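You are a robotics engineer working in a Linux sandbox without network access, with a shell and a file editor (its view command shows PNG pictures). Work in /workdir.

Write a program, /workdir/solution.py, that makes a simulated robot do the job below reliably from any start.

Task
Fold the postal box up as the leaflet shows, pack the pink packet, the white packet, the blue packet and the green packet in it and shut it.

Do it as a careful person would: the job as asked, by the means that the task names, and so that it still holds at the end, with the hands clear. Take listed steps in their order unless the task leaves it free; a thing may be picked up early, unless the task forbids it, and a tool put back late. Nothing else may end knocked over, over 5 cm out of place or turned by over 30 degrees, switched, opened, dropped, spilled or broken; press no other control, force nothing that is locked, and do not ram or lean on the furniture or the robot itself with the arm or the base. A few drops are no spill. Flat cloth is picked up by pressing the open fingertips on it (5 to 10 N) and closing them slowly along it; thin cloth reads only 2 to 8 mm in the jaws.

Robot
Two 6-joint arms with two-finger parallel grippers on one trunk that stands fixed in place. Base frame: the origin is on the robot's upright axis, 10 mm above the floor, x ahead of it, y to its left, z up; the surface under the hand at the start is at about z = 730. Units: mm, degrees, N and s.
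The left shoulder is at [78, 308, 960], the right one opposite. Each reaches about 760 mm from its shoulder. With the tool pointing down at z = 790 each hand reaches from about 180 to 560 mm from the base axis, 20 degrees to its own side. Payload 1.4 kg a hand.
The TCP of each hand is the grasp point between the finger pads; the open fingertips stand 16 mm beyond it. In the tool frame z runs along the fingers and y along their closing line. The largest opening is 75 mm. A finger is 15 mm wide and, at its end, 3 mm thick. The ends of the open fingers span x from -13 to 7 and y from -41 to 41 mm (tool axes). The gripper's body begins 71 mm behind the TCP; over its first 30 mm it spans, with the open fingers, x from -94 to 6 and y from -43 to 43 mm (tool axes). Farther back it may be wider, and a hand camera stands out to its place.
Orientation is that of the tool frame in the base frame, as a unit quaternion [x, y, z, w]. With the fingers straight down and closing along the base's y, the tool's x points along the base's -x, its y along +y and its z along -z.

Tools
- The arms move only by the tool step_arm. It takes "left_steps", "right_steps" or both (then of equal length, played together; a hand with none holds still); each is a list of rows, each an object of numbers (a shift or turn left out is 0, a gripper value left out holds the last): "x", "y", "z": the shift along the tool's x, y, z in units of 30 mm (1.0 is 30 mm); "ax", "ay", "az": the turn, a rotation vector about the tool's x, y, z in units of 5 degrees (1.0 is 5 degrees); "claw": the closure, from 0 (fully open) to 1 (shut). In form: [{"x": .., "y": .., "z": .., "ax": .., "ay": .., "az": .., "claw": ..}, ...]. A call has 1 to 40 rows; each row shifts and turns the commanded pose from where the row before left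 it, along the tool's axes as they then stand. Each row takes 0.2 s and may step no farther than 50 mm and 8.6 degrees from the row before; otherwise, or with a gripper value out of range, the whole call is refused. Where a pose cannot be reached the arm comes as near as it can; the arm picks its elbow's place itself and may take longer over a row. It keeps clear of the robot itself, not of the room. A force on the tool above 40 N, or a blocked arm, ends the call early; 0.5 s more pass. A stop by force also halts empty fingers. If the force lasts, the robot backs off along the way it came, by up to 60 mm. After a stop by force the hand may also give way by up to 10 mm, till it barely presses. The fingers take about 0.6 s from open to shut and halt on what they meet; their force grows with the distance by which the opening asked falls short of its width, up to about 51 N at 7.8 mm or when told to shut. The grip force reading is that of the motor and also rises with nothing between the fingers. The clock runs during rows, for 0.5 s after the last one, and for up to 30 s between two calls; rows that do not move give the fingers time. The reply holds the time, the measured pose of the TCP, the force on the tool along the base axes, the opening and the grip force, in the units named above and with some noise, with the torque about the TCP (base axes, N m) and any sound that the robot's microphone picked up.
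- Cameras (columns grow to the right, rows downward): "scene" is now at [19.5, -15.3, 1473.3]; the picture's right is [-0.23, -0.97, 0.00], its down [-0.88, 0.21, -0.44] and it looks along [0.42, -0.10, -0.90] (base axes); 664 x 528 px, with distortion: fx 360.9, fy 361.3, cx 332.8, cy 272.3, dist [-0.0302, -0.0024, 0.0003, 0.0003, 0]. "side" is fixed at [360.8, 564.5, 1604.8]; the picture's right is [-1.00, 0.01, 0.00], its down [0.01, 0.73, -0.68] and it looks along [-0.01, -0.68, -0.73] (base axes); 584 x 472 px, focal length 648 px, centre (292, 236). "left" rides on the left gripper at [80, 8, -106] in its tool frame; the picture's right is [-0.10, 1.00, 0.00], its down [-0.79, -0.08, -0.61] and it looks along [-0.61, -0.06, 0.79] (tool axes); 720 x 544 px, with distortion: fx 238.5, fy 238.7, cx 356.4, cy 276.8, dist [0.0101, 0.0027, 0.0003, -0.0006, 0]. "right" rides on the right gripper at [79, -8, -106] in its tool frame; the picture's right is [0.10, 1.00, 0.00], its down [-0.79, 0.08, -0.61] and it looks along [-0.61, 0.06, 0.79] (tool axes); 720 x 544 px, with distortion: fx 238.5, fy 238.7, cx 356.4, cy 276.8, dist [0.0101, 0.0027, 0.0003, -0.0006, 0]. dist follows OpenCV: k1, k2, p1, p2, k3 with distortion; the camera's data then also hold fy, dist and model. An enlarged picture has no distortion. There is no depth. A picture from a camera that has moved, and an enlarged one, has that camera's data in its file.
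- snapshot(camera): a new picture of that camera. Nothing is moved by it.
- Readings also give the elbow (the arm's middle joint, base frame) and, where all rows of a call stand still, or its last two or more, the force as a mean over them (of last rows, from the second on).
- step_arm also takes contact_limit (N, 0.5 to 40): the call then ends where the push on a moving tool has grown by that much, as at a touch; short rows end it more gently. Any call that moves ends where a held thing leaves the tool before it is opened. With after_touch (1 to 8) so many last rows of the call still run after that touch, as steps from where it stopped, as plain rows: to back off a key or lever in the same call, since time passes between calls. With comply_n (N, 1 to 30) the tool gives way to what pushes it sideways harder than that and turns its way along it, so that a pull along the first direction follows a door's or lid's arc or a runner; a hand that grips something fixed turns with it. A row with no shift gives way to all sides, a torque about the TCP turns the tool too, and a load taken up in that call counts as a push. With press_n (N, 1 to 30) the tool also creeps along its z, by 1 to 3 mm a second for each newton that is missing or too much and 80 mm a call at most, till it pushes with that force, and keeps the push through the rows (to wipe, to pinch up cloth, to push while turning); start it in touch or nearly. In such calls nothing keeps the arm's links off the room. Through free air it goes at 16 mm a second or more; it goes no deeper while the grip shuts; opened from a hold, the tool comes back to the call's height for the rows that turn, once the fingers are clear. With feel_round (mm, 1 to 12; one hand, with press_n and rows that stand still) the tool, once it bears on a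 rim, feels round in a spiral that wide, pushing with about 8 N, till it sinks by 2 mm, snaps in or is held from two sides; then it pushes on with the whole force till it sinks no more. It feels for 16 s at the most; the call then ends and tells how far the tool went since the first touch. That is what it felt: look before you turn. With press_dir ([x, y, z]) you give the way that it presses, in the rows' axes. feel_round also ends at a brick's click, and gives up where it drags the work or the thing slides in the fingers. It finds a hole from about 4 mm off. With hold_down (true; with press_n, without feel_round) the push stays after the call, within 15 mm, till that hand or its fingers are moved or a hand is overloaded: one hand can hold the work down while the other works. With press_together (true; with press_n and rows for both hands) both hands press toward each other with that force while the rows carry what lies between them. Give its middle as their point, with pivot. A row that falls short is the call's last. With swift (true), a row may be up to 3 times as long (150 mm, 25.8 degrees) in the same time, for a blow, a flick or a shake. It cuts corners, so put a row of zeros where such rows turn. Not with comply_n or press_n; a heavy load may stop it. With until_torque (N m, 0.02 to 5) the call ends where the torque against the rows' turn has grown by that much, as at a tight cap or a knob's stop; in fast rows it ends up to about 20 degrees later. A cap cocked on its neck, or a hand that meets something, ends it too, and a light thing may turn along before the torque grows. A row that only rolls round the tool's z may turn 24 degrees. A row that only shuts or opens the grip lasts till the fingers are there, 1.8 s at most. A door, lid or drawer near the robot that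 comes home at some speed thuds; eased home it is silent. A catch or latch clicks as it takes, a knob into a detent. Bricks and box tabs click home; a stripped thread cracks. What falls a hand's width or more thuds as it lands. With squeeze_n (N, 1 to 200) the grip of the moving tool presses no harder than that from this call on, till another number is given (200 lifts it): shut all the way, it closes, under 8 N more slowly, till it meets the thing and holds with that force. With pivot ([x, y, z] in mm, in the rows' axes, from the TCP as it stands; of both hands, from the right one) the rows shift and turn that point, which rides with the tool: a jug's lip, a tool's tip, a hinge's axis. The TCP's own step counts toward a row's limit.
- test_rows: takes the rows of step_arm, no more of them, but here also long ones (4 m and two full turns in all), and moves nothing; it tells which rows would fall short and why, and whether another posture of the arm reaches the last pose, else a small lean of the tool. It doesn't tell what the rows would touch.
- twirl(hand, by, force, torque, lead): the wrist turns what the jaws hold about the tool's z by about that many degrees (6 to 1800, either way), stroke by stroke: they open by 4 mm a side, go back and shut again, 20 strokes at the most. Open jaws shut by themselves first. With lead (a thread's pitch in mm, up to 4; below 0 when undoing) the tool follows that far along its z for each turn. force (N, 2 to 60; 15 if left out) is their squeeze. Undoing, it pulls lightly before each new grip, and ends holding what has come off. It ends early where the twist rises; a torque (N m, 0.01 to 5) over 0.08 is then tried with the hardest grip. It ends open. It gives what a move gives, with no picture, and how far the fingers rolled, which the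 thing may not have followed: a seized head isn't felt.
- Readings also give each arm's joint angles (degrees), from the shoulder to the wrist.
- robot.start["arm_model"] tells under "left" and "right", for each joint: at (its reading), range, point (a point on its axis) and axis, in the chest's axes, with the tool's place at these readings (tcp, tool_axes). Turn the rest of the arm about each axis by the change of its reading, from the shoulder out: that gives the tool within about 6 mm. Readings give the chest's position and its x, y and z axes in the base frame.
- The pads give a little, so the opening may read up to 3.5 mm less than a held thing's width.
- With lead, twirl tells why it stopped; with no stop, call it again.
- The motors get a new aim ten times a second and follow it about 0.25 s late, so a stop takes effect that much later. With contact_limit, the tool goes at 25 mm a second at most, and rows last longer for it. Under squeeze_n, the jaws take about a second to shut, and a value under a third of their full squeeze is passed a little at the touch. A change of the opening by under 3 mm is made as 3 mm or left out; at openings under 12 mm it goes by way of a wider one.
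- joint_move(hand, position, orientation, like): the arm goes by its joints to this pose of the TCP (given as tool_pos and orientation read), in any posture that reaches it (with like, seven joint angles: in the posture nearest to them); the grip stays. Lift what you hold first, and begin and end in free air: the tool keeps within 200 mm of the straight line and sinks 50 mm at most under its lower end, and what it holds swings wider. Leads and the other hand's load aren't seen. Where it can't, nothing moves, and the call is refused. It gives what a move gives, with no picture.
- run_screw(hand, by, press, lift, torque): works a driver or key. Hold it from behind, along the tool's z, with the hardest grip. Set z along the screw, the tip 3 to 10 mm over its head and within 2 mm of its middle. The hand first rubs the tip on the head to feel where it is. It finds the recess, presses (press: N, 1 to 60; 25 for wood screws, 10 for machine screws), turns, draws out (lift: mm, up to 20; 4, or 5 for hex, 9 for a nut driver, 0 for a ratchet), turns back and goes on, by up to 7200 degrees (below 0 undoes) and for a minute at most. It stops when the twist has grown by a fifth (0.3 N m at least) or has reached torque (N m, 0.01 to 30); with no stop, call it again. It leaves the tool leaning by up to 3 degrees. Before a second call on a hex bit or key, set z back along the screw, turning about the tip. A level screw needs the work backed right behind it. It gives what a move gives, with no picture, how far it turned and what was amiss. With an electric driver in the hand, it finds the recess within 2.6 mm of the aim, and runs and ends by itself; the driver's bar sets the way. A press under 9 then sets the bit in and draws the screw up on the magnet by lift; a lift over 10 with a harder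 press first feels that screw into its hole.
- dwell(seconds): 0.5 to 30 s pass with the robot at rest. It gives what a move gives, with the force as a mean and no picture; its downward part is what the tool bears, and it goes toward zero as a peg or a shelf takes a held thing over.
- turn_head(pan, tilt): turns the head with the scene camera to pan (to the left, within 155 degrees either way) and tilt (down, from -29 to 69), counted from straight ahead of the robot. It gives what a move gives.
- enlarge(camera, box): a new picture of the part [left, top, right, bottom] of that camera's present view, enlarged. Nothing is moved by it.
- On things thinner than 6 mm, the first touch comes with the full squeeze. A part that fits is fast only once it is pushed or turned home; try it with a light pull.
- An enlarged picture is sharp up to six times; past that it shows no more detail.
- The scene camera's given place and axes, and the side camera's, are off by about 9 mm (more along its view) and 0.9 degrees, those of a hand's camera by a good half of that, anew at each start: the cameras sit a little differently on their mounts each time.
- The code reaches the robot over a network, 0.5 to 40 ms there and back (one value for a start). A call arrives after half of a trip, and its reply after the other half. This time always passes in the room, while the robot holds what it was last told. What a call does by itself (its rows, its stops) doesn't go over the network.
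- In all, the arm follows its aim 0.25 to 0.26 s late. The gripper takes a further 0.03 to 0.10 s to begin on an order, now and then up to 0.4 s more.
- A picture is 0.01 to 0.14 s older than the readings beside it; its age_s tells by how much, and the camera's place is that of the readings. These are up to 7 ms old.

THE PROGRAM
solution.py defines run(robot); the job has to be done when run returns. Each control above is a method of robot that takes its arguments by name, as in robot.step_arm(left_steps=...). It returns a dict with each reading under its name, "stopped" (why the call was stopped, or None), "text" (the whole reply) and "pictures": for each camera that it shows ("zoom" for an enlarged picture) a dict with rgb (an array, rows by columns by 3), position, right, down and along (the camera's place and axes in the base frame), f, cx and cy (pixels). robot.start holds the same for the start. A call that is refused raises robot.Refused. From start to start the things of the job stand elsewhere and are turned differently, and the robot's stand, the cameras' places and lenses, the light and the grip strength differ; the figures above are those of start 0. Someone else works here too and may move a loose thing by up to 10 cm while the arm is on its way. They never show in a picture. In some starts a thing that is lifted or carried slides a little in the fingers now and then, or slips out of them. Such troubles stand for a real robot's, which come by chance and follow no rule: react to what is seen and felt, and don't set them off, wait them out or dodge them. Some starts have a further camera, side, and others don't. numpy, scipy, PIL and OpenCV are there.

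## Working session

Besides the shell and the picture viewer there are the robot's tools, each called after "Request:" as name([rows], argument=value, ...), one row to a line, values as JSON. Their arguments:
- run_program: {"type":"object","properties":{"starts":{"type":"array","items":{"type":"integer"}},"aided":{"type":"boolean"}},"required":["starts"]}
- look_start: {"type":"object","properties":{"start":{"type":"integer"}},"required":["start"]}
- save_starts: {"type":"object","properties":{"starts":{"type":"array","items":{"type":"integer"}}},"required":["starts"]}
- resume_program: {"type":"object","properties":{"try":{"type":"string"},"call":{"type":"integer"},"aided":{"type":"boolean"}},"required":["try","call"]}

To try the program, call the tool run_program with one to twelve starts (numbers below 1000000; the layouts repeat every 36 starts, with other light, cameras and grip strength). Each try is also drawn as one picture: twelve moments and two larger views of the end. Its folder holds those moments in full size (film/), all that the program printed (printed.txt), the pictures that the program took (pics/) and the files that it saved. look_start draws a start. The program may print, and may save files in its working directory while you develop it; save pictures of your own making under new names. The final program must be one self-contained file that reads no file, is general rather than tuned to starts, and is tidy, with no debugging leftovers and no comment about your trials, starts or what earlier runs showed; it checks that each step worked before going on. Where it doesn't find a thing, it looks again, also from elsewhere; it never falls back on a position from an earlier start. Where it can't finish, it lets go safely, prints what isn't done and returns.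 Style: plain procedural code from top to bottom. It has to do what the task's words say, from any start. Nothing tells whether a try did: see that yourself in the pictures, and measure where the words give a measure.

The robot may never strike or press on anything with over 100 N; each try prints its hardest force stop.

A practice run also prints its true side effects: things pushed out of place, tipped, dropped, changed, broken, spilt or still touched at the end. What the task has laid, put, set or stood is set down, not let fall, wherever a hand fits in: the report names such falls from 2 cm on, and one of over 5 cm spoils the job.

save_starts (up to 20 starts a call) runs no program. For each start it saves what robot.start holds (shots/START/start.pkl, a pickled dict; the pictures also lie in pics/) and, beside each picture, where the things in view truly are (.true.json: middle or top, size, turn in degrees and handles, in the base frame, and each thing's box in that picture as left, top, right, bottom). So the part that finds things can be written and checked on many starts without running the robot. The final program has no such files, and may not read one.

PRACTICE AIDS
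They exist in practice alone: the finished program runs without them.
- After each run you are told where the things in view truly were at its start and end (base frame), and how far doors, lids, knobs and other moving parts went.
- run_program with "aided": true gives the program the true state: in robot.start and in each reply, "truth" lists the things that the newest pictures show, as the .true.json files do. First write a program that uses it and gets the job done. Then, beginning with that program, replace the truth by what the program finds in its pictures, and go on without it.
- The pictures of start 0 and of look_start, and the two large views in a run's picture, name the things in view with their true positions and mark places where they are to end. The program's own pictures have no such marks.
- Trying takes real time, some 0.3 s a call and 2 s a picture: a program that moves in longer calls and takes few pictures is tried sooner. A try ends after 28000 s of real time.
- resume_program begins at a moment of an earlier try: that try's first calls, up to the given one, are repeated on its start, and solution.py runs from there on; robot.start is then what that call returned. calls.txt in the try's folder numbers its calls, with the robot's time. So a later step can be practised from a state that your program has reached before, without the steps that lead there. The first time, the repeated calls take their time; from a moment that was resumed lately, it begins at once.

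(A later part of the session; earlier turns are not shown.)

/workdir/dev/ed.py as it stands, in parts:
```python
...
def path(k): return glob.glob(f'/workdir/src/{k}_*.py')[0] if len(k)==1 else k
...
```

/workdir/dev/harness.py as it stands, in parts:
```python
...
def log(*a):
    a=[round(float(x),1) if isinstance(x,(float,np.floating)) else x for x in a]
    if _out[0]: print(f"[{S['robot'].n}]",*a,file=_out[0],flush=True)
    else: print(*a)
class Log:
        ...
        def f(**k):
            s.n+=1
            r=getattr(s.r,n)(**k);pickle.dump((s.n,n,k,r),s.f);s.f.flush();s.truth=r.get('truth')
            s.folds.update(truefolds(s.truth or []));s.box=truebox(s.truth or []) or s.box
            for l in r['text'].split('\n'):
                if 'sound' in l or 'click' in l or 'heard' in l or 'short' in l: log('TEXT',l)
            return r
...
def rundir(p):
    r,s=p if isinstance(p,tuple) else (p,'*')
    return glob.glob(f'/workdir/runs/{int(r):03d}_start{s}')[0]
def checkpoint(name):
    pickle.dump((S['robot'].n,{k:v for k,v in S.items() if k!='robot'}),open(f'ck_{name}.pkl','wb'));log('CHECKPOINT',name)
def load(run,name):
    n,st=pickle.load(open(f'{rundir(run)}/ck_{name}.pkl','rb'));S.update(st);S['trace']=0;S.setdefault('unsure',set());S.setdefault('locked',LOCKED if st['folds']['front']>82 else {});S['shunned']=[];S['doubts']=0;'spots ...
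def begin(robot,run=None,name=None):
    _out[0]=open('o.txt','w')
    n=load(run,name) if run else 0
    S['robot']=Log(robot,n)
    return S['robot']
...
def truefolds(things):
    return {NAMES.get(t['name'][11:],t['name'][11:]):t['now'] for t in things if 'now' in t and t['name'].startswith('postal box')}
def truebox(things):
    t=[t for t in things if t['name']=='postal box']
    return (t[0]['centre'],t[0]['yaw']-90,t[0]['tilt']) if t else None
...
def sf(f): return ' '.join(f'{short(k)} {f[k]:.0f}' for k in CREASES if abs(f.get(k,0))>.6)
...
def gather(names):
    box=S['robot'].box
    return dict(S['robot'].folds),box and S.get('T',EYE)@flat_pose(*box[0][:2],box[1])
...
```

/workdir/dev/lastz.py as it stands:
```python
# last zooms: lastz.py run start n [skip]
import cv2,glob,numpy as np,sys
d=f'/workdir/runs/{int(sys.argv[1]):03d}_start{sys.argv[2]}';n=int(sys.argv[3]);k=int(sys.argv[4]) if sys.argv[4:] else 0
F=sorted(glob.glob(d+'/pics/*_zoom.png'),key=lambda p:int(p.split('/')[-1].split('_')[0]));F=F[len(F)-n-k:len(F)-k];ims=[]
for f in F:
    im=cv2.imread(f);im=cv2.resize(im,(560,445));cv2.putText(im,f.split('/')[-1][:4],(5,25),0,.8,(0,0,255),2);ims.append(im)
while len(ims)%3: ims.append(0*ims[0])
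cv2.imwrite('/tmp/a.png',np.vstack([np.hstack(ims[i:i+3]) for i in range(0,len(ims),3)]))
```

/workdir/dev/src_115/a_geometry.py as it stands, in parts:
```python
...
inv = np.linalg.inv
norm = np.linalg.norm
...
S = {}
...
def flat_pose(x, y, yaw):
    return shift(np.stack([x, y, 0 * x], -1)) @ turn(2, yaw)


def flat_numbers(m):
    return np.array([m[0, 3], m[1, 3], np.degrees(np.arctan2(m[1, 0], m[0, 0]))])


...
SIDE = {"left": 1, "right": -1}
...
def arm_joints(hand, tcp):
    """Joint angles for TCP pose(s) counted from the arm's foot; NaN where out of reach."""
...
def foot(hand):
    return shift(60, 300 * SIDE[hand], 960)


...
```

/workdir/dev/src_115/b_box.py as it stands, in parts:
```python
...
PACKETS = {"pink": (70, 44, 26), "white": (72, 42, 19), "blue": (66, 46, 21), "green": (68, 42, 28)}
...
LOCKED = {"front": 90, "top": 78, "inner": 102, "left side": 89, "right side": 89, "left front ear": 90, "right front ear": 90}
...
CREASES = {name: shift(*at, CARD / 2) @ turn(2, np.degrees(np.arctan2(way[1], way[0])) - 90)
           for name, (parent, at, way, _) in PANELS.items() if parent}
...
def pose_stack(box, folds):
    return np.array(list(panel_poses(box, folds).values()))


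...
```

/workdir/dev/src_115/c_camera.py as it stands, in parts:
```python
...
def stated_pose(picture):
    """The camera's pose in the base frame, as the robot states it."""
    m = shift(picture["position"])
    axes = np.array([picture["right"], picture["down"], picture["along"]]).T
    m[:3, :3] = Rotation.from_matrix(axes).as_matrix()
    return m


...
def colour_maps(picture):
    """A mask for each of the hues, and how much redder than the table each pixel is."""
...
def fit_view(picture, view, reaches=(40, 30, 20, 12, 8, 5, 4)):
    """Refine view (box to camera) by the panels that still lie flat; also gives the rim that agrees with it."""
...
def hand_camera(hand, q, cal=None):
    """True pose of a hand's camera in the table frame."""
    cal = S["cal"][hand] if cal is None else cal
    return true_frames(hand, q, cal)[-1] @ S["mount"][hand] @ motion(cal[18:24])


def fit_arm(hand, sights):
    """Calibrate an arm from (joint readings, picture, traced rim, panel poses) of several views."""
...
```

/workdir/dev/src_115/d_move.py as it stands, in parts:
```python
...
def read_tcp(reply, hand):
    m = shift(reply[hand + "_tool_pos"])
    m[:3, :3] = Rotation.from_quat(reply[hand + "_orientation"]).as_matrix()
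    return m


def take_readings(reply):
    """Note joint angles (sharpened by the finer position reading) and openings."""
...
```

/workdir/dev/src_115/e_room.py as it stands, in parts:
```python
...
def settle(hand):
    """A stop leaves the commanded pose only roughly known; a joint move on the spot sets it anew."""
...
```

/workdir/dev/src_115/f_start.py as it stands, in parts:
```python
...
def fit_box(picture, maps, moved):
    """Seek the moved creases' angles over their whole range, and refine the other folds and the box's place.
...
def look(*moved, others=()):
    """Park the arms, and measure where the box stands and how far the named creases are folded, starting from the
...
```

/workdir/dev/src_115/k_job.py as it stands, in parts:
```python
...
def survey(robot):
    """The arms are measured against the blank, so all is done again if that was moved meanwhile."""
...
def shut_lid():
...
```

View /tmp/a.png

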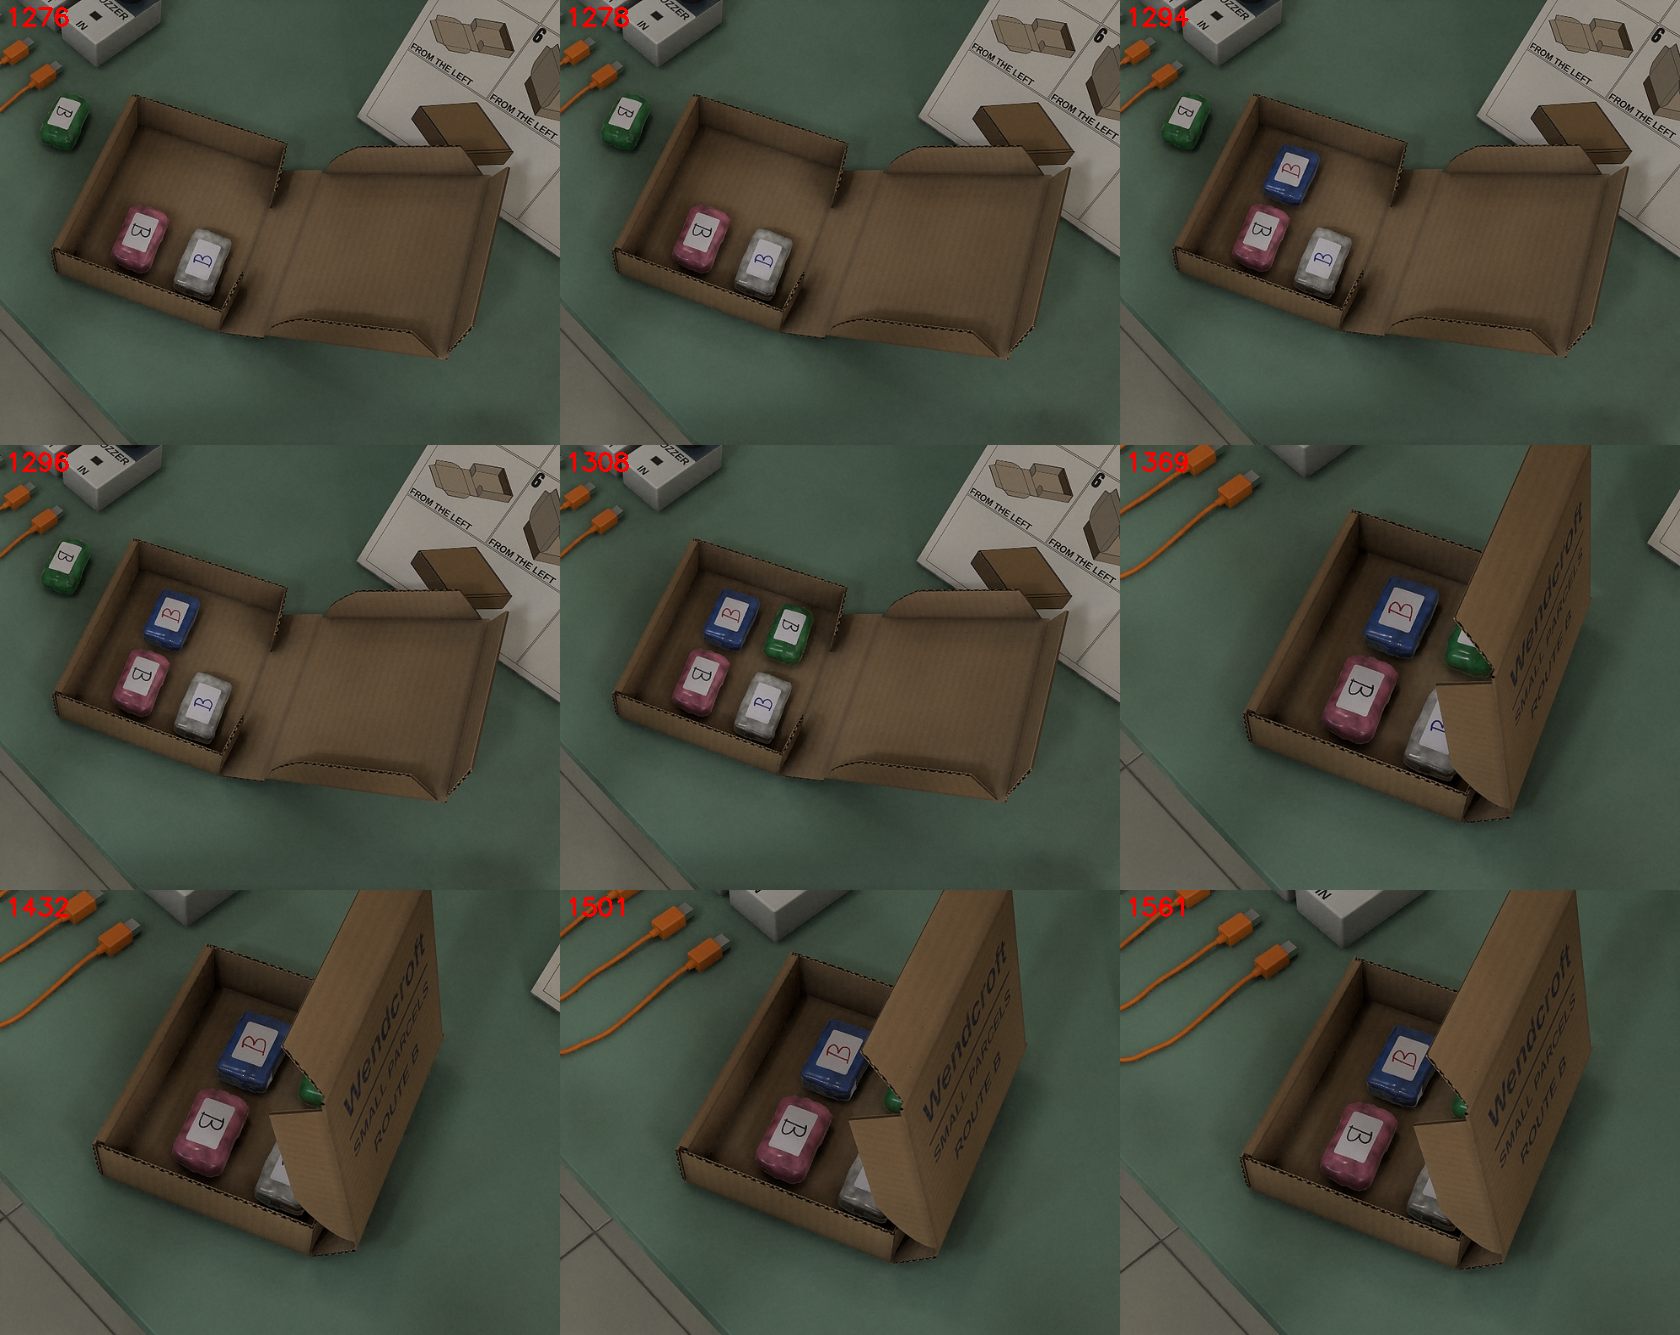

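```bash
cd /workdir; ls runs/115_start367/pics | grep png | sort -n | head -40 | tr '\n' ' '; cat runs/115_start367/pics/$(ls runs/115_start367/pics | grep left.json | sort -n | sed -n 2p); sed -n 120,184p src/a_geometry.py; cat src/b_box.py | head -70; cat dev/t_tuck.py
```

```text
000_left.png 000_right.png 000_scene.png 000_side.png 007_scene.png 008_zoom.png 011_scene.png 012_scene.png 013_scene.png 018_left.png 022_left.png 025_left.png 029_left.png 032_left.png 036_left.png 039_left.png 043_left.png 047_left.png 050_left.png 054_left.png 061_right.png 064_right.png 068_right.png 072_right.png 075_right.png 079_right.png 083_right.png 086_right.png 090_right.png 093_right.png 097_right.png 099_zoom.png 100_scene.png 119_zoom.png 139_zoom.png 163_zoom.png 182_zoom.png 203_zoom.png 223_zoom.png 244_zoom.png {"position": [469.6, -48.9, 857.5], "right": [0.5672, -0.8174, 0.1004], "down": [-0.3493, -0.1283, 0.9282], "along": [-0.7459, -0.5615, -0.3582], "f": 238.5, "cx": 356.4, "cy": 276.8, "fy": 238.7, "dist": [0.0101, 0.0027, 0.0003, -0.0006, 0], "model": "radial", "age_s": 0.032}    roll = np.arctan2(-m[..., 1, 2], m[..., 1, 1])
    out = np.hypot(x, y) - 20 - 74 * np.cos(pitch)
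    up = z + 74 * np.sin(pitch)
    fore = np.hypot(245, 60)
    c = (out ** 2 + up ** 2 - 264 ** 2 - fore ** 2) / (2 * 264 * fore)
    bend = np.arccos(np.where(np.abs(c) < 1, c, np.nan))
    shoulder = np.degrees(np.arctan2(out, up) - np.arctan2(fore * np.sin(bend), 264 + fore * c))
    elbow = np.degrees(bend + np.arctan2(60, 245))
    return np.stack([-s * swing, shoulder, elbow, np.degrees(pitch) - shoulder - elbow + 90,
                     90 + s * np.degrees(yaw), -s * np.degrees(roll)], -1)


def foot(hand):
    return shift(60, 300 * SIDE[hand], 960)


def weight_torques(hand, q):
    """Rough torque (N m) of the arm's own weight on each joint."""
    f = arm_frames(hand, q)
    masses = [(1, 1.3, (0, 0, 132)), (2, 1.0, (122, 0, 30)), (3, 0.45, (74, 0, 0)),
              (4, 0.35, (10, 0, 0)), (5, 0.6, (75, 0, -10))]
    torques = np.zeros(np.shape(q))
    for link, mass, centre in masses:
        at = f[link] @ np.r_[centre, 1]
        for j in range(1, min(link, 4) + 1):
            axis = f[j][..., :3, 1] if j < 4 else SIDE[hand] * f[j][..., :3, 2]
            lever = at[..., :3] - f[j][..., :3, 3]
            torques[..., j] += 0.00981 * mass * (axis[..., 1] * lever[..., 0] - axis[..., 0] * lever[..., 1])
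    return torques


# An arm's calibration: its foot (6), joint offsets (6), sag per N m (6), camera mount (6).
CAL_MEAN = np.r_[np.zeros(12), 0, 0.05, 0.04, 0.35, 0.9, 0, np.zeros(6)]
CAL_SPREAD = np.r_[12, 12, 15, 1, 1, 1.5, 0.01, 1, 1, 2.5, 2.5, 3,
                   0.001, 0.02, 0.03, 0.2, 0.5, 0.001, 3, 3, 6, 0.4, 0.4, 0.4]


def true_foot(hand, cal):
    return shift(0, 0, -S["table_z"]) @ foot(hand) @ motion(cal[:6])


def true_frames(hand, q, cal=None):
    """Link and TCP frames in the table frame, for joint readings q."""
    cal = S["cal"][hand] if cal is None else cal
    base = true_foot(hand, cal)
    return [base @ f for f in arm_frames(hand, q + cal[6:12] + cal[12:18] * weight_torques(hand, q))]


def tip_pose(hand, q=None):
    """Pose of the point midway between the fingertips, in the table frame."""
    return true_frames(hand, S["q"][hand] if q is None else q)[-1] @ TIP


def tip_joints(hand, tip):
    """Joint readings at which the fingertips truly have the given pose(s)."""
    cal = S["cal"][hand]
    q = arm_joints(hand, inv(true_foot(hand, cal)) @ np.asarray(tip) @ inv(TIP)) - cal[6:12]
    return q - cal[12:18] * weight_torques(hand, q)


def joint_room(q):
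    """Degrees left to the nearest joint limit (a stretched elbow counts as one)."""
    low = JOINT_LOW + [0, 0, 20, 0, 15, 0]
    high = JOINT_HIGH - [0, 0, 0, 0, 15, 0]
    return np.nan_to_num(np.minimum(q - low, high - q), nan=-99).min(-1)
# ---------------------------------------------------------------- the box

# Box frame: origin under the middle of the floor, x to the front wall, y to the right side, z up.
CARD = 3.0
PACKETS = {"pink": (70, 44, 26), "white": (72, 42, 19), "blue": (66, 46, 21), "green": (68, 42, 28)}
RAISED = {"front": 50, "top": 3, "inner": 22}
CREASED = {"front": 36, "top": 52, "inner": 18}
SPRUNG = {"front": 50, "top": 55, "inner": 50}
LOCKED = {"front": 90, "top": 78, "inner": 102, "left side": 89, "right side": 89, "left front ear": 90, "right front ear": 90}


def mirrored(half):
    return half + [(x, -y) for x, y in half[::-1]]


def list_panels():
    """name: (parent, point on the crease, way from the crease outward, outline in the flat blank)."""
    panels = {
        "floor": (None, None, None, mirrored([(91.6, 106.5), (-91.6, 106.5)])),
        "front": ("floor", (91.6, 0), (1, 0), mirrored([(139.6, 108), (91.6, 108)])),
        "top": ("front", (139.6, 0), (1, 0), mirrored([(146.4, 103.6), (139.6, 104)])),
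        "inner": ("top", (146.4, 0), (1, 0), mirrored([(192.6, 41.5), (195.5, 43), (195.5, 75), (192.6, 76.5),
                                                       (192.6, 100.8), (146.4, 103.6)])),
        "back": ("floor", (-91.6, 0), (-1, 0), mirrored([(-91.6, 106.5), (-139.6, 106.5)])),
        "lid": ("back", (-139.6, 0), (-1, 0), mirrored([(-139.6, 102.5), (-312.5, 102.5)])),
        "flap": ("lid", (-312.5, 0), (-1, 0), mirrored([(-312.5, 97.4), (-352.3, 85.4)])),
    }
    for s, name in ((1, "right "), (-1, "left ")):
        for part, parent, crease, way, outline in (
                ("side", "floor", (0, 106.5), (0, 1),
                 [(88.2, 106.5), (88.2, 154.5), (-88.2, 154.5), (-88.2, 106.5)]),
                ("front ear", name + "side", (88.2, 131), (1, 0),
                 [(88.2, 110), (148.2, 110), (148.2, 142.5), (128.4, 152.5), (88.2, 152.5)]),
                ("back ear", name + "side", (-88.2, 131), (-1, 0),
                 [(-88.2, 152.5), (-123.4, 152.5), (-143.5, 142.5), (-143.5, 110), (-88.2, 110)]),
                ("wing", "lid", (-226, 102.1), (0, 1),
                 [(-145, 102.5), (-146.8, 109.3), (-155.7, 121.3), (-170.7, 132.2), (-189.5, 142),
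                  (-290.3, 142), (-305.8, 102.5)])):
            panels[name + part] = (parent, (crease[0], s * crease[1]), (way[0], s * way[1]),
                                   [(x, s * y) for x, y in outline][::s])
    return panels


PANELS = list_panels()
# A crease's frame in the flat blank: x along it, y out across its panel, z toward the box's inside.
CREASES = {name: shift(*at, CARD / 2) @ turn(2, np.degrees(np.arctan2(way[1], way[0])) - 90)
           for name, (parent, at, way, _) in PANELS.items() if parent}


def crease_turn(name, degrees):
    return CREASES[name] @ turn(0, degrees) @ inv(CREASES[name])


def panel_poses(box, folds):
    """For each panel, the transform from the flat blank to where the panel now is."""
    poses = {"floor": box}
    for name, (parent, _, _, _) in PANELS.items():
        if parent:
            poses[name] = poses[parent] @ crease_turn(name, folds.get(name, 0.0))
    return poses


def crease_frame(name, folds=None):
    """The crease's frame in the box frame, turned with its panel."""
    return panel_poses(EYE, {**S["folds"], **(folds or {})})[name] @ CREASES[name]


def pose_stack(box, folds):
    return np.array(list(panel_poses(box, folds).values()))

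from t_pk import *
# t_tuck.py run start calrun [from]
r=(sys.argv[1],sys.argv[2]);load((sys.argv[3],r[1]),'cal');B=S['box'];a=int(sys.argv[4]) if len(sys.argv)>4 else 0;last=None
for n,c,k,rp in readlog(r):
    t=rp.get('truth') or [];bx=truebox(t);S['folds'].update(truefolds(t))
    if bx: B=S['T']@flat_pose(*bx[0][:2],bx[1])
    if n>=a and c=='step_arm':
        h='left' if 'left_steps' in k else 'right'
        take_readings(rp);f=S['folds'];T=inv(B)@tip_pose(h);w=S['width'][h]
        p=carry(T,[(0,w/2,0),(0,-w/2,0)]);p=p[np.argsort(p[:,0])];L=inv(crease_frame('lid'));I=lambda v:' '.join(f'{x:.0f}' for x in v)
        if 45<T[2,3]<180: print(n,h[0],I(f[x] for x in('back','lid','flap')),'|',I(carry(L,p[0])[1:]),*(['|',I(carry(L,p[1])[1:]),'| xz',I(p[1,::2]),f'w{w:.0f}'] if w>10 else []),*(['B',I(flat_numbers(B))] if last is None or norm(flat_numbers(B)-last)>2.5 else []));last=flat_numbers(B)
```

Request:
save_starts(starts=[364,365,367])

```text
shots/364: start.pkl, pics/000_scene.true.json, pics/000_right.true.json, pics/000_left.true.json, pics/000_side.true.json
shots/365: start.pkl, pics/000_scene.true.json, pics/000_right.true.json, pics/000_left.true.json, pics/000_side.true.json
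shots/367: start.pkl, pics/000_scene.true.json, pics/000_right.true.json, pics/000_left.true.json, pics/000_side.true.json
```

```bash
cd /workdir; cat > dev/rebuild.py <<'E'
# rebuild.py run start: makes ck_cal.pkl of an unaided try from its saved pictures (needs save_starts)
from t_pk import *
import json
d=rundir((sys.argv[1],sys.argv[2]));start=pickle.load(open(f'/workdir/shots/{sys.argv[2]}/start.pkl','rb'))
F=sorted(glob.glob(d+'/pics/*.png'),key=lambda p:int(p.split('/')[-1].split('_')[0]));F=[f for f in F if '/000_' not in f]
def pic(f): return {**json.load(open(f[:-3]+'json')),'rgb':cv2.imread(f)[...,::-1].copy()}
class Fake:
    Refused=RuntimeError;start=start;n=0
    def turn_head(s,**k): pass
    def snapshot(s,camera): f=F.pop(0);assert camera in f,f;return {'pictures':{camera:pic(f)}}
    def enlarge(s,**k): return s.snapshot('zoom')
def follow(hand,path,**k): S['q'][hand]=S['want'][hand]=path[-1];return True
def calibrate(hand,attempt):
    sights=[]
    while hand in F[0]:
        picture=pic(F.pop(0));q=arm_joints(hand,inv(foot(hand))@stated_pose(picture)@inv(S['mount'][hand]))
        _,traced=fit_view(picture,inv(hand_camera(hand,q))@S['box'])
        if len(traced[0])>=70:
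            sights.append((q,picture,traced,pose_stack(S['box'],S['folds'])))
            if fit_arm(hand,sights)>.55+.15*attempt and len(sights)>1:
                sights=min((sights[:i]+sights[i+1:] for i in range(len(sights))),key=partial(fit_arm,hand));fit_arm(hand,sights)
    print(hand,len(sights),round(fit_arm(hand,sights),2));return len(sights)>=6
def look_at_packets(): pass
start.pop('truth',0);survey(Fake())
things=json.load(open(f'/workdir/shots/{sys.argv[2]}/pics/000_scene.true.json'));things=things['things'] if isinstance(things,dict) else things
c,yaw,_=truebox(things);S['T']=S['box']@inv(flat_pose(*c[:2],yaw))
pickle.dump((0,{k:v for k,v in S.items() if k!='robot'}),open(d+'/ck_cal.pkl','wb'));print(flat_numbers(S['T']))
E
cat >> dev/harness.py <<'E'
def pickup(robot,run,call,folds={}):
    # resume an unaided try (after rebuild.py) at a moment with parked arms
    robot=begin(robot,run,'cal');robot.n=call
    r=robot.dwell(seconds=.5);take_readings(r);S['want']=dict(S['q']);S['aim']={h:read_tcp(r,h) for h in SIDE};S['unsure']=set(SIDE)
    for h in SIDE: settle(h)
    S['folds'].update(folds)
    for b in ([150,100,520,400],[230,180,400,320],[330,180,520,330],[200,250,400,400],[330,250,520,400]):
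        t=robot.enlarge(camera='scene',box=b)['truth'];S['folds'].update(truefolds(t))
        for x in t:
            if x['name']=='packet': S['packets'][min(PACKETS,key=lambda n:norm(np.sort(PACKETS[n])-np.sort(x['size'])))]=S['T']@flat_pose(*x['centre'][:2],x['yaw'])
    S['box']=gather([])[1];S['folds']={k:max(v,0) for k,v in S['folds'].items()};S['seen']=dict(S['folds']);S['locked']=LOCKED if S['folds']['front']>82 else {}
    log('pickup',flat_numbers(S['box']),sf(S['folds']));look();return robot
E
cd dev; (python3 rebuild.py 115 367 & python3 rebuild.py 115 364; wait); python3 lastz.py 115 364 3
```

```text
Traceback (most recent call last):
  File "/workdir/dev/rebuild.py", line 24, in <module>
    start.pop('truth',0);survey(Fake())
                         ~~~~~~^^^^^^^^
  File "/workdir/src/k_job.py", line 10, in survey
    wake(robot)
    ~~~~^^^^^^^
  File "/workdir/src/f_start.py", line 15, in wake
    follow(hand, np.vstack([joint_line(S["q"][hand], raised, 4)[1:], joint_line(raised, PARKED, 4)[1:]]))
    ~~~~~~^^^^^^^^^^^^^^^^^^^^^^^^^^^^^^^^^^^^^^^^^^^^^^^^^^^^^^^^^^^^^^^^^^^^^^^^^^^^^^^^^^^^^^^^^^^^^^^
  File "/workdir/src/d_move.py", line 114, in follow
    done = play(hand, np.clip(aims, JOINT_LOW + 0.5, JOINT_HIGH - 0.5), **options)
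  File "/workdir/src/d_move.py", line 66, in play
    stopped = send(hand, rows, **options)
  File "/workdir/src/d_move.py", line 31, in send
    reply = S["robot"].step_arm(**{hand + "_steps": rows}, **options)
            ^^^^^^^^^^^^^^^^^^^
AttributeError: 'Fake' object has no attribute 'step_arm'
Traceback (most recent call last):
  File "/workdir/dev/rebuild.py", line 24, in <module>
    start.pop('truth',0);survey(Fake())
                         ~~~~~~^^^^^^^^
  File "/workdir/src/k_job.py", line 10, in survey
    wake(robot)
    ~~~~^^^^^^^
  File "/workdir/src/f_start.py", line 15, in wake
    follow(hand, np.vstack([joint_line(S["q"][hand], raised, 4)[1:], joint_line(raised, PARKED, 4)[1:]]))
    ~~~~~~^^^^^^^^^^^^^^^^^^^^^^^^^^^^^^^^^^^^^^^^^^^^^^^^^^^^^^^^^^^^^^^^^^^^^^^^^^^^^^^^^^^^^^^^^^^^^^^
  File "/workdir/src/d_move.py", line 114, in follow
    done = play(hand, np.clip(aims, JOINT_LOW + 0.5, JOINT_HIGH - 0.5), **options)
  File "/workdir/src/d_move.py", line 66, in play
    stopped = send(hand, rows, **options)
  File "/workdir/src/d_move.py", line 31, in send
    reply = S["robot"].step_arm(**{hand + "_steps": rows}, **options)
            ^^^^^^^^^^^^^^^^^^^
AttributeError: 'Fake' object has no attribute 'step_arm'
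```

View /tmp/a.png

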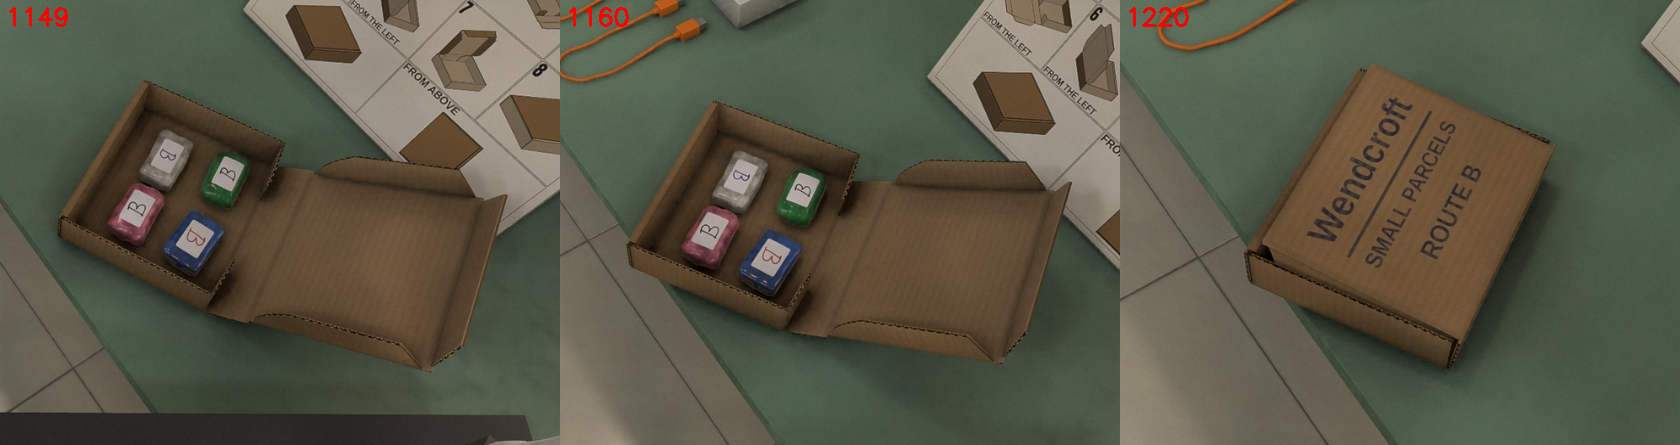

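```bash
cd /workdir/dev; sed -i "s/^from t_pk import \*/exec(open('\/workdir\/dev\/harness.py').read())/" rebuild.py; (python3 rebuild.py 115 367 & python3 rebuild.py 115 364; wait; python3 rebuild.py 115 365) 2>&1 | tail -22; cat > q_.py <<'E'
from t_pk import *
import json
def pic(f): return {**json.load(open(f[:-3]+'json')),'rgb':cv2.imread(f)[...,::-1].copy()}
for s,b in ((364,(518,-57,64)),(365,(470,80,64))):
    load((115,s),'cal');f=sorted(glob.glob(rundir((115,s))+'/pics/*_zoom.png'),key=lambda p:int(p.split('/')[-1].split('_')[0]))[-1]
    S['folds']={**dict.fromkeys(CREASES,90.),**LOCKED,'flap':88};S['locked']=LOCKED;S['box']=S['T']@flat_pose(*map(float,b));p=pic(f)
    l,B,F=fit_box(p,colour_maps(p),('back','lid','flap'));print(s,flat_numbers(inv(S['box'])@B),sf(F))
E
python3 q_.py; grep -h -B2 "DONE 9" ../runs/11[0-4]*/o.txt | grep look | cut -d']' -f4 | cut -c1-60
```

```text
blank 61.5
leaflet [ 546.6 -403.1 -148.8] 132.3
left 11 0.27
right 11 0.38
moved [-0.4 -0.2 -0. ]
[-4.7  6.1 -0.5]
blank 65.7
leaflet [ 481.7 -416.5 -134.3] 130.7
left 9 0.43
right 11 0.35
moved [-1.   1.2  0.2]
[-3.7 -1.9 -0.5]
blank 79.7
leaflet [ 462.3 -365.3 -132. ] 136.8
left 11 0.42
right 10 0.31
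moved [ 1.1  0.6 -0.1]
[-3.6  4.6 -0.1]
364 [0.3 0.5 0.5] front 90 top 78 inner 102 back 86 lid 88 flap 64 RS 89 RFE 90 RBE 84 RW 78 LS 89 LFE 90 LBE 84 LW 90
365 [0.  0.1 0.6] front 90 top 78 inner 102 back 89 lid 89 flap 53 RS 89 RFE 90 RBE 84 RW 105 LS 89 LFE 90 LBE 84 LW 90
 0.88 1.00 back 90/89 lid 89/91 flap 54/89 RBE 85/90 RW 79/9
 0.86 1.00 inner 102/98 back 91/90 lid 89/91 flap 56/89 RBE 
 0.91 1.00 back 88/88 lid 92/94 flap 60/86 RBE 81/89 RW 108/
 0.90 1.00 back 89/88 lid 91/95 flap 49/85 RBE 85/90 RW 78/8
 0.88 1.00 back 89/88 lid 89/91 flap 61/89 RBE 85/90 RW 107/
 0.94 1.00 back 89/89 lid 90/91 flap 84/89 RBE 84/90 RW 106/
 0.97 1.00 back 89/88 lid 89/95 flap 62/85 RBE 85/89 RW 106/
 0.98 1.00 back 88/87 lid 90/94 flap 60/86 RBE 84/89 RW 104/
 0.93 1.00 back 88/87 lid 88/88 flap 91/90 RBE 82/89 RW 108/
 0.92 1.00 back 87/87 lid 93/94 flap 48/86 RBE 85/89 RW 80/9
 0.88 1.00 back 90/88 lid 90/94 flap 57/86 RBE 85/89 RW 79/9
```

```bash
cd /workdir; sed -n '/^def bear_through/,/^def push(/p' src/h_fold.py; cat > solution.py <<'E'
exec(open('/workdir/dev/harness.py').read())
def run(robot):
    s,call=(367,1247) if abs(robot.start['time_s']-2603)<40 else (364,1098)
    pickup(robot,(115,s),call,{**dict.fromkeys(CREASES,90.),**LOCKED,'back':28,'lid':0,'flap':55});checkpoint('pick')
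    S['trace']=1;S['tries']=1;S['watch']=('left wing','right wing','left back ear','right back ear')
    try: shut_lid()
    except GiveUp as e: log('GIVEUP',e)
    checkpoint('end')
E
```

```text
def bear_through(move, first, last, jaws=None, sinking=None):
    """Play poses one at a time, adding to the aims what the joints were held back by.
    With sinking, the hand keeps whatever height its push has brought it to, and stops once it is that low.
    It is then not aimed far below the table, which it would strike when the card gives way."""
    hand, hold = move["hand"], move.get("hold")
    braced, misses = np.zeros(3), [0]
    jaws = np.broadcast_to(move["widths"] if jaws is None else jaws, len(move["tips"]))
    aims = None if S["unsure"] else S["aim"]
    for i in list(range(first, last + 1)) + [last]:
        brace = -0.6 * move["forces"][i] * (1, 1, 0)
        if hold:
            place = S["want"][hold["hand"]]
            yielded = "lead" in hold and norm((tip_pose(hold["hand"]) - tip_pose(hold["hand"], place))[:3, 3]) > 2.5
            if yielded:
                hold["lead"] = np.clip(hold["lead"] + 0.8 * (place - S["q"][hold["hand"]]), -MOST_LEAD, MOST_LEAD)
            if yielded or aims is not S["aim"] or norm(brace - braced) > 0.6 + 0.05 * norm(hold["forces"][-1]):
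                braced, aims = brace, S["aim"]
                follow(hold["hand"], [place], S["box"][:3, :3] @ (hold["forces"][-1] + brace), lead=hold.get("lead", 0.0))
        goal = S["box"] @ move["tips"][i]
        if sinking:
            goal[2, 3] = tip_pose(hand)[2, 3]
            if goal[2, 3] < sinking:
                return True
        if not follow(hand, [tip_joints(hand, goal)], S["box"][:3, :3] @ move["forces"][i], lead=move.get("lead", 0.0),
                      lowest=-3 if sinking else -np.inf, jaws=jaws[i]):
            return bool(sinking and tip_pose(hand)[2, 3] < sinking)
        if sinking:
            goal[2, 3] = tip_pose(hand)[2, 3]
        move["lead"] = np.clip(move.get("lead", 0.0) + 0.8 * (tip_joints(hand, goal) - S["q"][hand]), -MOST_LEAD, MOST_LEAD)
        trace(move, i)
        misses.append(norm((tip_pose(hand) - goal)[:3, 3]))
        if min(misses[-2:]) > move.get("slack", 13) and not sinking:
            return False
    return not sinking


def push(move):
```

Request:
resume_program(try="115_start367", call=1247, aided=true)

```text
start 367: the program ran to its end; ended at 2698 s after 69 calls; force stops 0; side effects: none; picture: runs/117_start367/film.png
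truly, at the start (base frame, mm): postal box middle [323.0, -207.0, 732.0], turned 140.0 degrees; packet middle [535.0, 127.0, 743.0], turned -148.0 degrees; postal box inside top [322.0, -209.0, 733.0], turned 140.0 degrees; packet middle [624.0, -134.0, 740.0], turned -82.0 degrees; packet middle [468.0, 40.0, 741.0], turned 106.0 degrees; packet middle [547.0, -32.0, 744.0], turned 170.0 degrees; postal box right front ear middle [300.0, -33.0, 732.0], turned to -0.0 degrees (shut 90.0, open 0.0); postal box left side middle [423.0, -292.0, 732.0], turned to 0.0 degrees (shut 90.0, open 0.0); postal box back wall middle [249.0, -296.0, 732.0], turned to -0.0 degrees (shut 90.0, open 0.0); postal box right side middle [224.0, -123.0, 732.0], turned to 0.0 degrees (shut 90.0, open 0.0); postal box left back ear middle [348.0, -380.0, 732.0], turned to 0.0 degrees (shut 90.0, open 0.0); postal box front wall middle [398.0, -119.0, 732.0], turned to -0.0 degrees (shut 90.0, open 0.0); postal box inner wall middle [433.0, -78.0, 732.0], turned to 0.0 degrees (shut 90.0, open 0.0); postal box wall top middle [416.0, -98.0, 732.0], turned to -0.0 degrees (shut 90.0, open 0.0); postal box left front ear middle [499.0, -202.0, 732.0], turned to -0.0 degrees (shut 90.0, open 0.0); postal box right back ear middle [149.0, -211.0, 732.0], turned to 0.0 degrees (shut 90.0, open 0.0)
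truly, at the end (base frame, mm): postal box middle [501.0, -39.0, 732.0], turned 157.0 degrees; packet middle [471.0, -1.0, 746.0], turned 158.0 degrees; postal box inside top [501.0, -40.0, 733.0], turned 157.0 degrees; packet middle [440.0, -66.0, 743.0], turned -24.0 degrees; packet middle [550.0, -38.0, 744.0], turned -22.0 degrees; packet middle [528.0, -101.0, 747.0], turned 158.0 degrees; postal box leaflet middle [556.0, -479.0, 863.0], turned -134.0 degrees
truly, parts that move: postal box right front ear turns from 90 (shut) to 0 (open) degrees: -0 at the start, -4.6 to 147.1 on the way, 89.6 at the end; postal box left side turns from 90 (shut) to 0 (open) degrees: 0 at the start, 0 to 137.1 on the way, 89.6 at the end; postal box back wall turns from 90 (shut) to 0 (open) degrees: -0 at the start, -3.5 to 90.5 on the way, 87.5 at the end; postal box right side turns from 90 (shut) to 0 (open) degrees: 0 at the start, 0 to 136.7 on the way, 89.9 at the end; postal box left back ear turns from 90 (shut) to 0 (open) degrees: 0 at the start, -5.4 to 157 on the way, 89.8 at the end; postal box front wall turns from 90 (shut) to 0 (open) degrees: -0 at the start, -0.1 to 93.4 on the way, 89.5 at the end; postal box inner wall turns from 90 (shut) to 0 (open) degrees: 0 at the start, -0.2 to 103.7 on the way, 99.5 at the end; postal box wall top turns from 90 (shut) to 0 (open) degrees: -0 at the start, -0.5 to 101.1 on the way, 79.5 at the end
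```

Request:
resume_program(try="115_start364", call=1098, aided=true)

```text
start 364: the program ran to its end; ended at 2444 s after 70 calls; force stops 0; side effects: none; picture: runs/118_start364/film.png
truly, at the start (base frame, mm): postal box middle [329.0, -224.0, 738.0], turned 128.0 degrees; packet middle [633.0, 78.0, 750.0], turned -13.0 degrees; postal box inside top [327.0, -225.0, 740.0], turned 128.0 degrees; packet middle [530.0, -27.0, 746.0], turned -97.0 degrees; packet middle [600.0, -155.0, 747.0], turned 167.0 degrees; packet middle [720.0, -71.0, 751.0], turned 6.0 degrees; postal box right front ear middle [342.0, -49.0, 738.0], turned to -0.0 degrees (shut 90.0, open 0.0); postal box right side middle [249.0, -121.0, 738.0], turned to 0.0 degrees (shut 90.0, open 0.0); postal box back wall middle [237.0, -295.0, 738.0], turned to -0.0 degrees (shut 90.0, open 0.0); postal box left side middle [409.0, -327.0, 738.0], turned to 0.0 degrees (shut 90.0, open 0.0); postal box front wall middle [420.0, -153.0, 738.0], turned to -0.0 degrees (shut 90.0, open 0.0); postal box left back ear middle [317.0, -398.0, 738.0], turned to 0.0 degrees (shut 90.0, open 0.0); postal box wall top middle [442.0, -137.0, 738.0], turned to -0.0 degrees (shut 90.0, open 0.0); postal box right back ear middle [158.0, -191.0, 738.0], turned to 0.0 degrees (shut 90.0, open 0.0); postal box left front ear middle [501.0, -255.0, 738.0], turned to -0.0 degrees (shut 90.0, open 0.0); postal box inner wall middle [463.0, -120.0, 738.0], turned to 0.0 degrees (shut 90.0, open 0.0)
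truly, at the end (base frame, mm): postal box middle [519.0, -65.0, 738.0], turned 154.0 degrees; packet middle [491.0, -22.0, 753.0], turned -26.0 degrees; postal box inside top [518.0, -67.0, 740.0], turned 154.0 degrees; packet middle [567.0, -59.0, 749.0], turned 154.0 degrees; packet middle [460.0, -88.0, 750.0], turned 148.0 degrees; packet middle [543.0, -129.0, 754.0], turned -26.0 degrees; postal box leaflet middle [604.0, -489.0, 869.0], turned -148.0 degrees
truly, parts that move: postal box right front ear turns from 90 (shut) to 0 (open) degrees: -0 at the start, -6.2 to 150.2 on the way, 89.6 at the end; postal box right side turns from 90 (shut) to 0 (open) degrees: 0 at the start, 0 to 137.5 on the way, 89.7 at the end; postal box back wall turns from 90 (shut) to 0 (open) degrees: -0 at the start, -0.1 to 90.5 on the way, 87.5 at the end; postal box left side turns from 90 (shut) to 0 (open) degrees: 0 at the start, 0 to 137 on the way, 89.6 at the end; postal box front wall turns from 90 (shut) to 0 (open) degrees: -0 at the start, -0.9 to 93.6 on the way, 89.5 at the end; postal box left back ear turns from 90 (shut) to 0 (open) degrees: 0 at the start, -5.1 to 162 on the way, 89.7 at the end; postal box wall top turns from 90 (shut) to 0 (open) degrees: -0 at the start, -0.1 to 98.4 on the way, 80.3 at the end; postal box right back ear turns from 90 (shut) to 0 (open) degrees: 0 at the start, -6.2 to 157 on the way, 89.4 at the end
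```

```bash
cd /workdir; cut -c1-150 runs/116*/o.txt runs/117*/o.txt
```

```text
[1249] settle False 0.1
[1250] settle False 0.1
[1255] pickup [491.9 -49.1  67.5] front 90 top 78 inner 102 back 28 flap 55 RS 89 RFE 90 RBE 90 RW 89 LS 89 LFE 90 LBE 90 LW 86
[1256] look [491. -48.  68.] err [0.2 1.5 0.1] 0.79 1.00 
[1256] CHECKPOINT pick
[1256] shut right 37.9
[1265] 2 back 30/nan lid 0/-2 LW 86 RW 89 LBE nan RBE nan | err -1 2 -1 | F 2 -0 -0 w 0 36 | box -1 -2 -0 0
[1267] 3 back 40/nan lid 12/1 LW 86 RW 89 LBE nan RBE nan | err 1 -2 4 | F 2 0 -0 w 0 36 | box -2 -1 -0 0
[1268] 4 back 50/nan lid 12/2 LW 86 RW 89 LBE nan RBE nan | err 2 0 1 | F 2 -0 -1 w 0 36 | box -2 -1 -0 0
[1269] 5 back 60/nan lid 12/3 LW 86 RW 89 LBE nan RBE nan | err 1 0 -1 | F 1 0 -1 w 0 36 | box -2 -1 -0 0
[1270] 6 back 70/nan lid 12/5 LW 86 RW 89 LBE nan RBE nan | err -0 -0 -1 | F 2 -0 -2 w 0 36 | box -2 -1 -0 0
[1271] 7 back 80/nan lid 12/6 LW 86 RW 89 LBE nan RBE nan | err 1 -1 -1 | F 2 -1 -1 w 0 36 | box -2 -1 -0 0
[1272] 8 back 90/nan lid 12/12 LW 86 RW 89 LBE nan RBE nan | err -0 -2 2 | F 3 -0 -2 w 0 35 | box -2 -1 -0 0
[1273] 9 back 90/90 lid 20/20 LW 86 RW 89 LBE nan RBE nan | err 0 -1 -0 | F 3 0 -2 w 0 36 | box -2 -1 -0 0
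[1274] 10 back 90/90 lid 27/28 LW 86 RW 89 LBE nan RBE nan | err 1 -1 2 | F 2 0 -3 w 0 36 | box -2 -1 -0 0
[1275] 11 back 90/90 lid 34/35 LW 86 RW 89 LBE nan RBE nan | err 0 1 -0 | F 2 0 -3 w 0 36 | box -2 -1 -0 0
[1276] 12 back 90/90 lid 41/43 LW 86 RW 89 LBE nan RBE nan | err -1 2 -4 | F 2 -0 -3 w 0 35 | box -3 -2 -0 0
[1277] 13 back 90/90 lid 48/49 LW 86 RW 89 LBE nan RBE nan | err -2 2 -3 | F 3 -0 -3 w 0 36 | box -3 -2 -0 0
[1278] 14 back 90/90 lid 55/56 LW 86 RW 89 LBE nan RBE nan | err -3 2 -2 | F 4 -1 -3 w 0 36 | box -3 -2 -0 0
[1279] 15 back 90/90 lid 62/64 LW 87 RW 89 LBE nan RBE nan | err -2 0 -3 | F 3 -1 -2 w 0 36 | box -3 -2 -0 0
[1280] 15 back 90/90 lid 62/64 LW 87 RW 89 LBE nan RBE nan | err -1 -2 -1 | F 1 -0 0 w 0 36 | box -3 -2 -0 0
[1285] 1 back 90/90 lid 62/64 flap 54/55 LW 87 RW 89 LBE 90 RBE 90 | err 1 2 -5 | F -0 0 1 w 75 0 | box -3 -2 -0 0
[1286] 2 back 90/90 lid 68/70 flap 54/55 LW 87 RW 89 LBE nan RBE nan | err 0 2 -4 | F 0 -0 -0 w 75 0 | box -3 -2 -0 0
[1287] 2 back 90/90 lid 68/69 flap 54/55 LW 87 RW 89 LBE nan RBE nan | err 0 1 -0 | F 1 1 3 w 75 0 | box -3 -2 -0 0
[1293] 3 back 90/90 lid 68/71 flap 60/57 LW nan RW nan LBE 90 RBE 90 | err -0 1 -4 | F -1 -0 -4 w 66 0 | box -1 -2 -0 0
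[1295] 4 back 90/90 lid 68/74 flap 77/70 LW nan RW nan LBE 90 RBE 90 | err 0 4 -5 | F -3 1 0 w 61 2 | box -0 -2 -0 0
[1297] 5 back 90/88 lid 68/75 flap 93/90 LW nan RW nan LBE 89 RBE 90 | err -2 4 -4 | F -6 0 -0 w 57 2 | box -0 -2 -0 0
[1299] 6 back 90/87 lid 69/78 flap 107/99 LW nan RW nan LBE 89 RBE 89 | err -1 4 -4 | F -7 0 0 w 57 3 | box -0 -2 -0 0
[1300] 7 back 90/86 lid 73/82 flap 107/100 LW nan RW nan LBE 89 RBE 89 | err -2 4 -3 | F -6 1 2 w 57 3 | box -0 -2 -0 0
[1301] 8 back 90/86 lid 77/83 flap 108/100 LW nan RW nan LBE 89 RBE 89 | err -2 4 1 | F -7 -1 -1 w 57 2 | box -0 -2 -0 0
[1302] 9 back 90/87 lid 80/86 flap 107/100 LW nan RW nan LBE 89 RBE 89 | err -3 2 1 | F -7 -2 -1 w 57 2 | box -1 -3 -1 0
[1303] 9 back 90/87 lid 80/87 flap 107/100 LW nan RW nan LBE 89 RBE 89 | err -2 -0 -1 | F -5 -1 1 w 57 2 | box 0 -5 -1 0
[1305] 10 back 90/87 lid 82/87 flap 55/90 LW nan RW nan LBE 89 RBE 89 | err 11 -6 2 | F 1 0 -0 w 75 0 | box 5 -6 -2 0
[1306] 11 back 90/87 lid 84/87 flap 54/90 LW nan RW nan LBE 89 RBE 89 | err 7 -5 3 | F 0 0 -2 w 75 0 | box 5 -6 -2 0
[1307] 12 back 90/87 lid 86/88 flap 54/90 LW nan RW nan LBE 89 RBE 89 | err -1 -5 4 | F 0 0 -2 w 75 0 | box 5 -6 -2 0
[1308] 13 back 90/88 lid 88/95 flap 54/85 LW nan RW nan LBE 90 RBE 89 | err -5 0 -5 | F 0 1 -1 w 75 0 | box 6 -6 -1 0
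[1309] 14 back 90/88 lid 89/95 flap 54/85 LW nan RW nan LBE 90 RBE 89 | err 3 9 -2 | F 0 0 0 w 75 0 | box 5 -5 -1 0
[1310] 14 back 90/88 lid 89/95 flap 54/85 LW nan RW nan LBE 90 RBE 89 | err -1 1 -1 | F 0 -1 -2 w 75 0 | box 5 -5 -1 0
[1316] look [496. -43.  66.] err [ 1.4  1.5 -0. ] 0.91 1.00 back 87/88 lid 93/95 flap 54/85 RBE 84/89 RW 78/89 LBE 84/90
[1316] CHECKPOINT endcut: 'runs/116*/o.txt': No such file or directory
```

```bash
cd /workdir; ls runs | tail -5; sed -n '/shut /,$p' runs/118*/o.txt | sed 's/LW.*| err/| err/' | cut -c1-120 | tail -24
```

```text
115_start369
115_start370
115_start371
117_start367
118_start364
[1128] 12 back 90/90 lid 41/41 | err -1 1 0 | F 2 -0 -3 w 0 44 | box -3 -1 -0 0
[1129] 13 back 90/90 lid 48/48 | err -1 1 -1 | F 2 -0 -3 w 0 44 | box -3 -1 -0 0
[1130] 14 back 90/90 lid 55/56 | err -1 1 -2 | F 2 -1 -3 w 0 44 | box -3 -1 -0 0
[1131] 15 back 90/90 lid 62/62 | err -2 1 -2 | F 2 -0 -3 w 0 45 | box -3 -1 -0 0
[1132] 15 back 90/90 lid 62/62 | err -2 0 -1 | F 2 -0 -1 w 0 44 | box -3 -1 -0 0
[1137] 1 back 90/90 lid 62/62 flap 58/56 | err 0 2 -4 | F -0 0 1 w 75 0 | box -3 -1 -0 0
[1138] 2 back 90/90 lid 68/69 flap 58/56 | err 0 2 0 | F 1 0 -0 w 75 0 | box -3 -1 -0 0
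[1139] 2 back 90/90 lid 68/69 flap 58/56 | err 0 1 -0 | F 1 -1 -2 w 75 0 | box -3 -1 -0 0
[1145] 3 back 90/90 lid 68/72 flap 60/56 | err 1 4 -5 | F -1 -0 -0 w 66 0 | box -0 -1 -0 0
[1147] 4 back 90/90 lid 68/74 flap 77/64 | err 0 4 -5 | F -3 -0 -0 w 61 1 | box -0 -1 -0 0
[1149] 5 back 90/87 lid 68/77 flap 93/83 | err -1 5 -6 | F -5 -0 0 w 57 2 | box -0 -1 -0 0
[1151] 6 back 90/86 lid 69/80 flap 107/98 | err -1 5 -7 | F -7 1 1 w 57 3 | box 1 -1 1 0
[1152] 7 back 90/86 lid 73/81 flap 107/100 | err -3 5 0 | F -7 -0 1 w 57 3 | box 1 -1 1 0
[1153] 8 back 90/86 lid 77/84 flap 108/100 | err -2 4 -0 | F -7 -2 -1 w 57 3 | box 0 -2 1 0
[1154] 9 back 90/87 lid 80/88 flap 107/100 | err -3 2 -3 | F -7 -1 0 w 57 3 | box 0 -4 -0 0
[1155] 9 back 90/87 lid 80/85 flap 107/100 | err -2 -4 7 | F -5 -1 2 w 57 3 | box -0 -7 -1 0
[1157] 10 back 90/87 lid 82/85 flap 58/91 | err 6 -11 4 | F 1 -0 -2 w 75 0 | box -3 -12 -1 0
[1158] 11 back 90/87 lid 84/86 flap 58/91 | err 2 -10 6 | F 1 0 -3 w 75 0 | box -3 -12 -1 0
[1159] 12 back 90/87 lid 86/90 flap 58/89 | err -1 -3 1 | F 1 1 -2 w 75 0 | box -1 -10 -1 0
[1160] 13 back 90/88 lid 88/94 flap 58/86 | err -1 4 -5 | F 1 1 -0 w 75 0 | box -0 -10 -1 0
[1161] 14 back 90/88 lid 89/94 flap 58/85 | err 2 6 -2 | F 0 -0 -1 w 75 0 | box -0 -10 -1 0
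[1162] 14 back 90/88 lid 89/95 flap 58/85 | err 2 4 -4 | F -0 -0 -1 w 75 0 | box -0 -10 -1 0
[1168] look [513. -62.  64.] err [0.3 1.4 0.7] 0.95 1.00 back 89/88 lid 90/95 flap 56/85 RBE 84/89 RW 78/88 LBE 86/90
[1168] CHECKPOINT end
```

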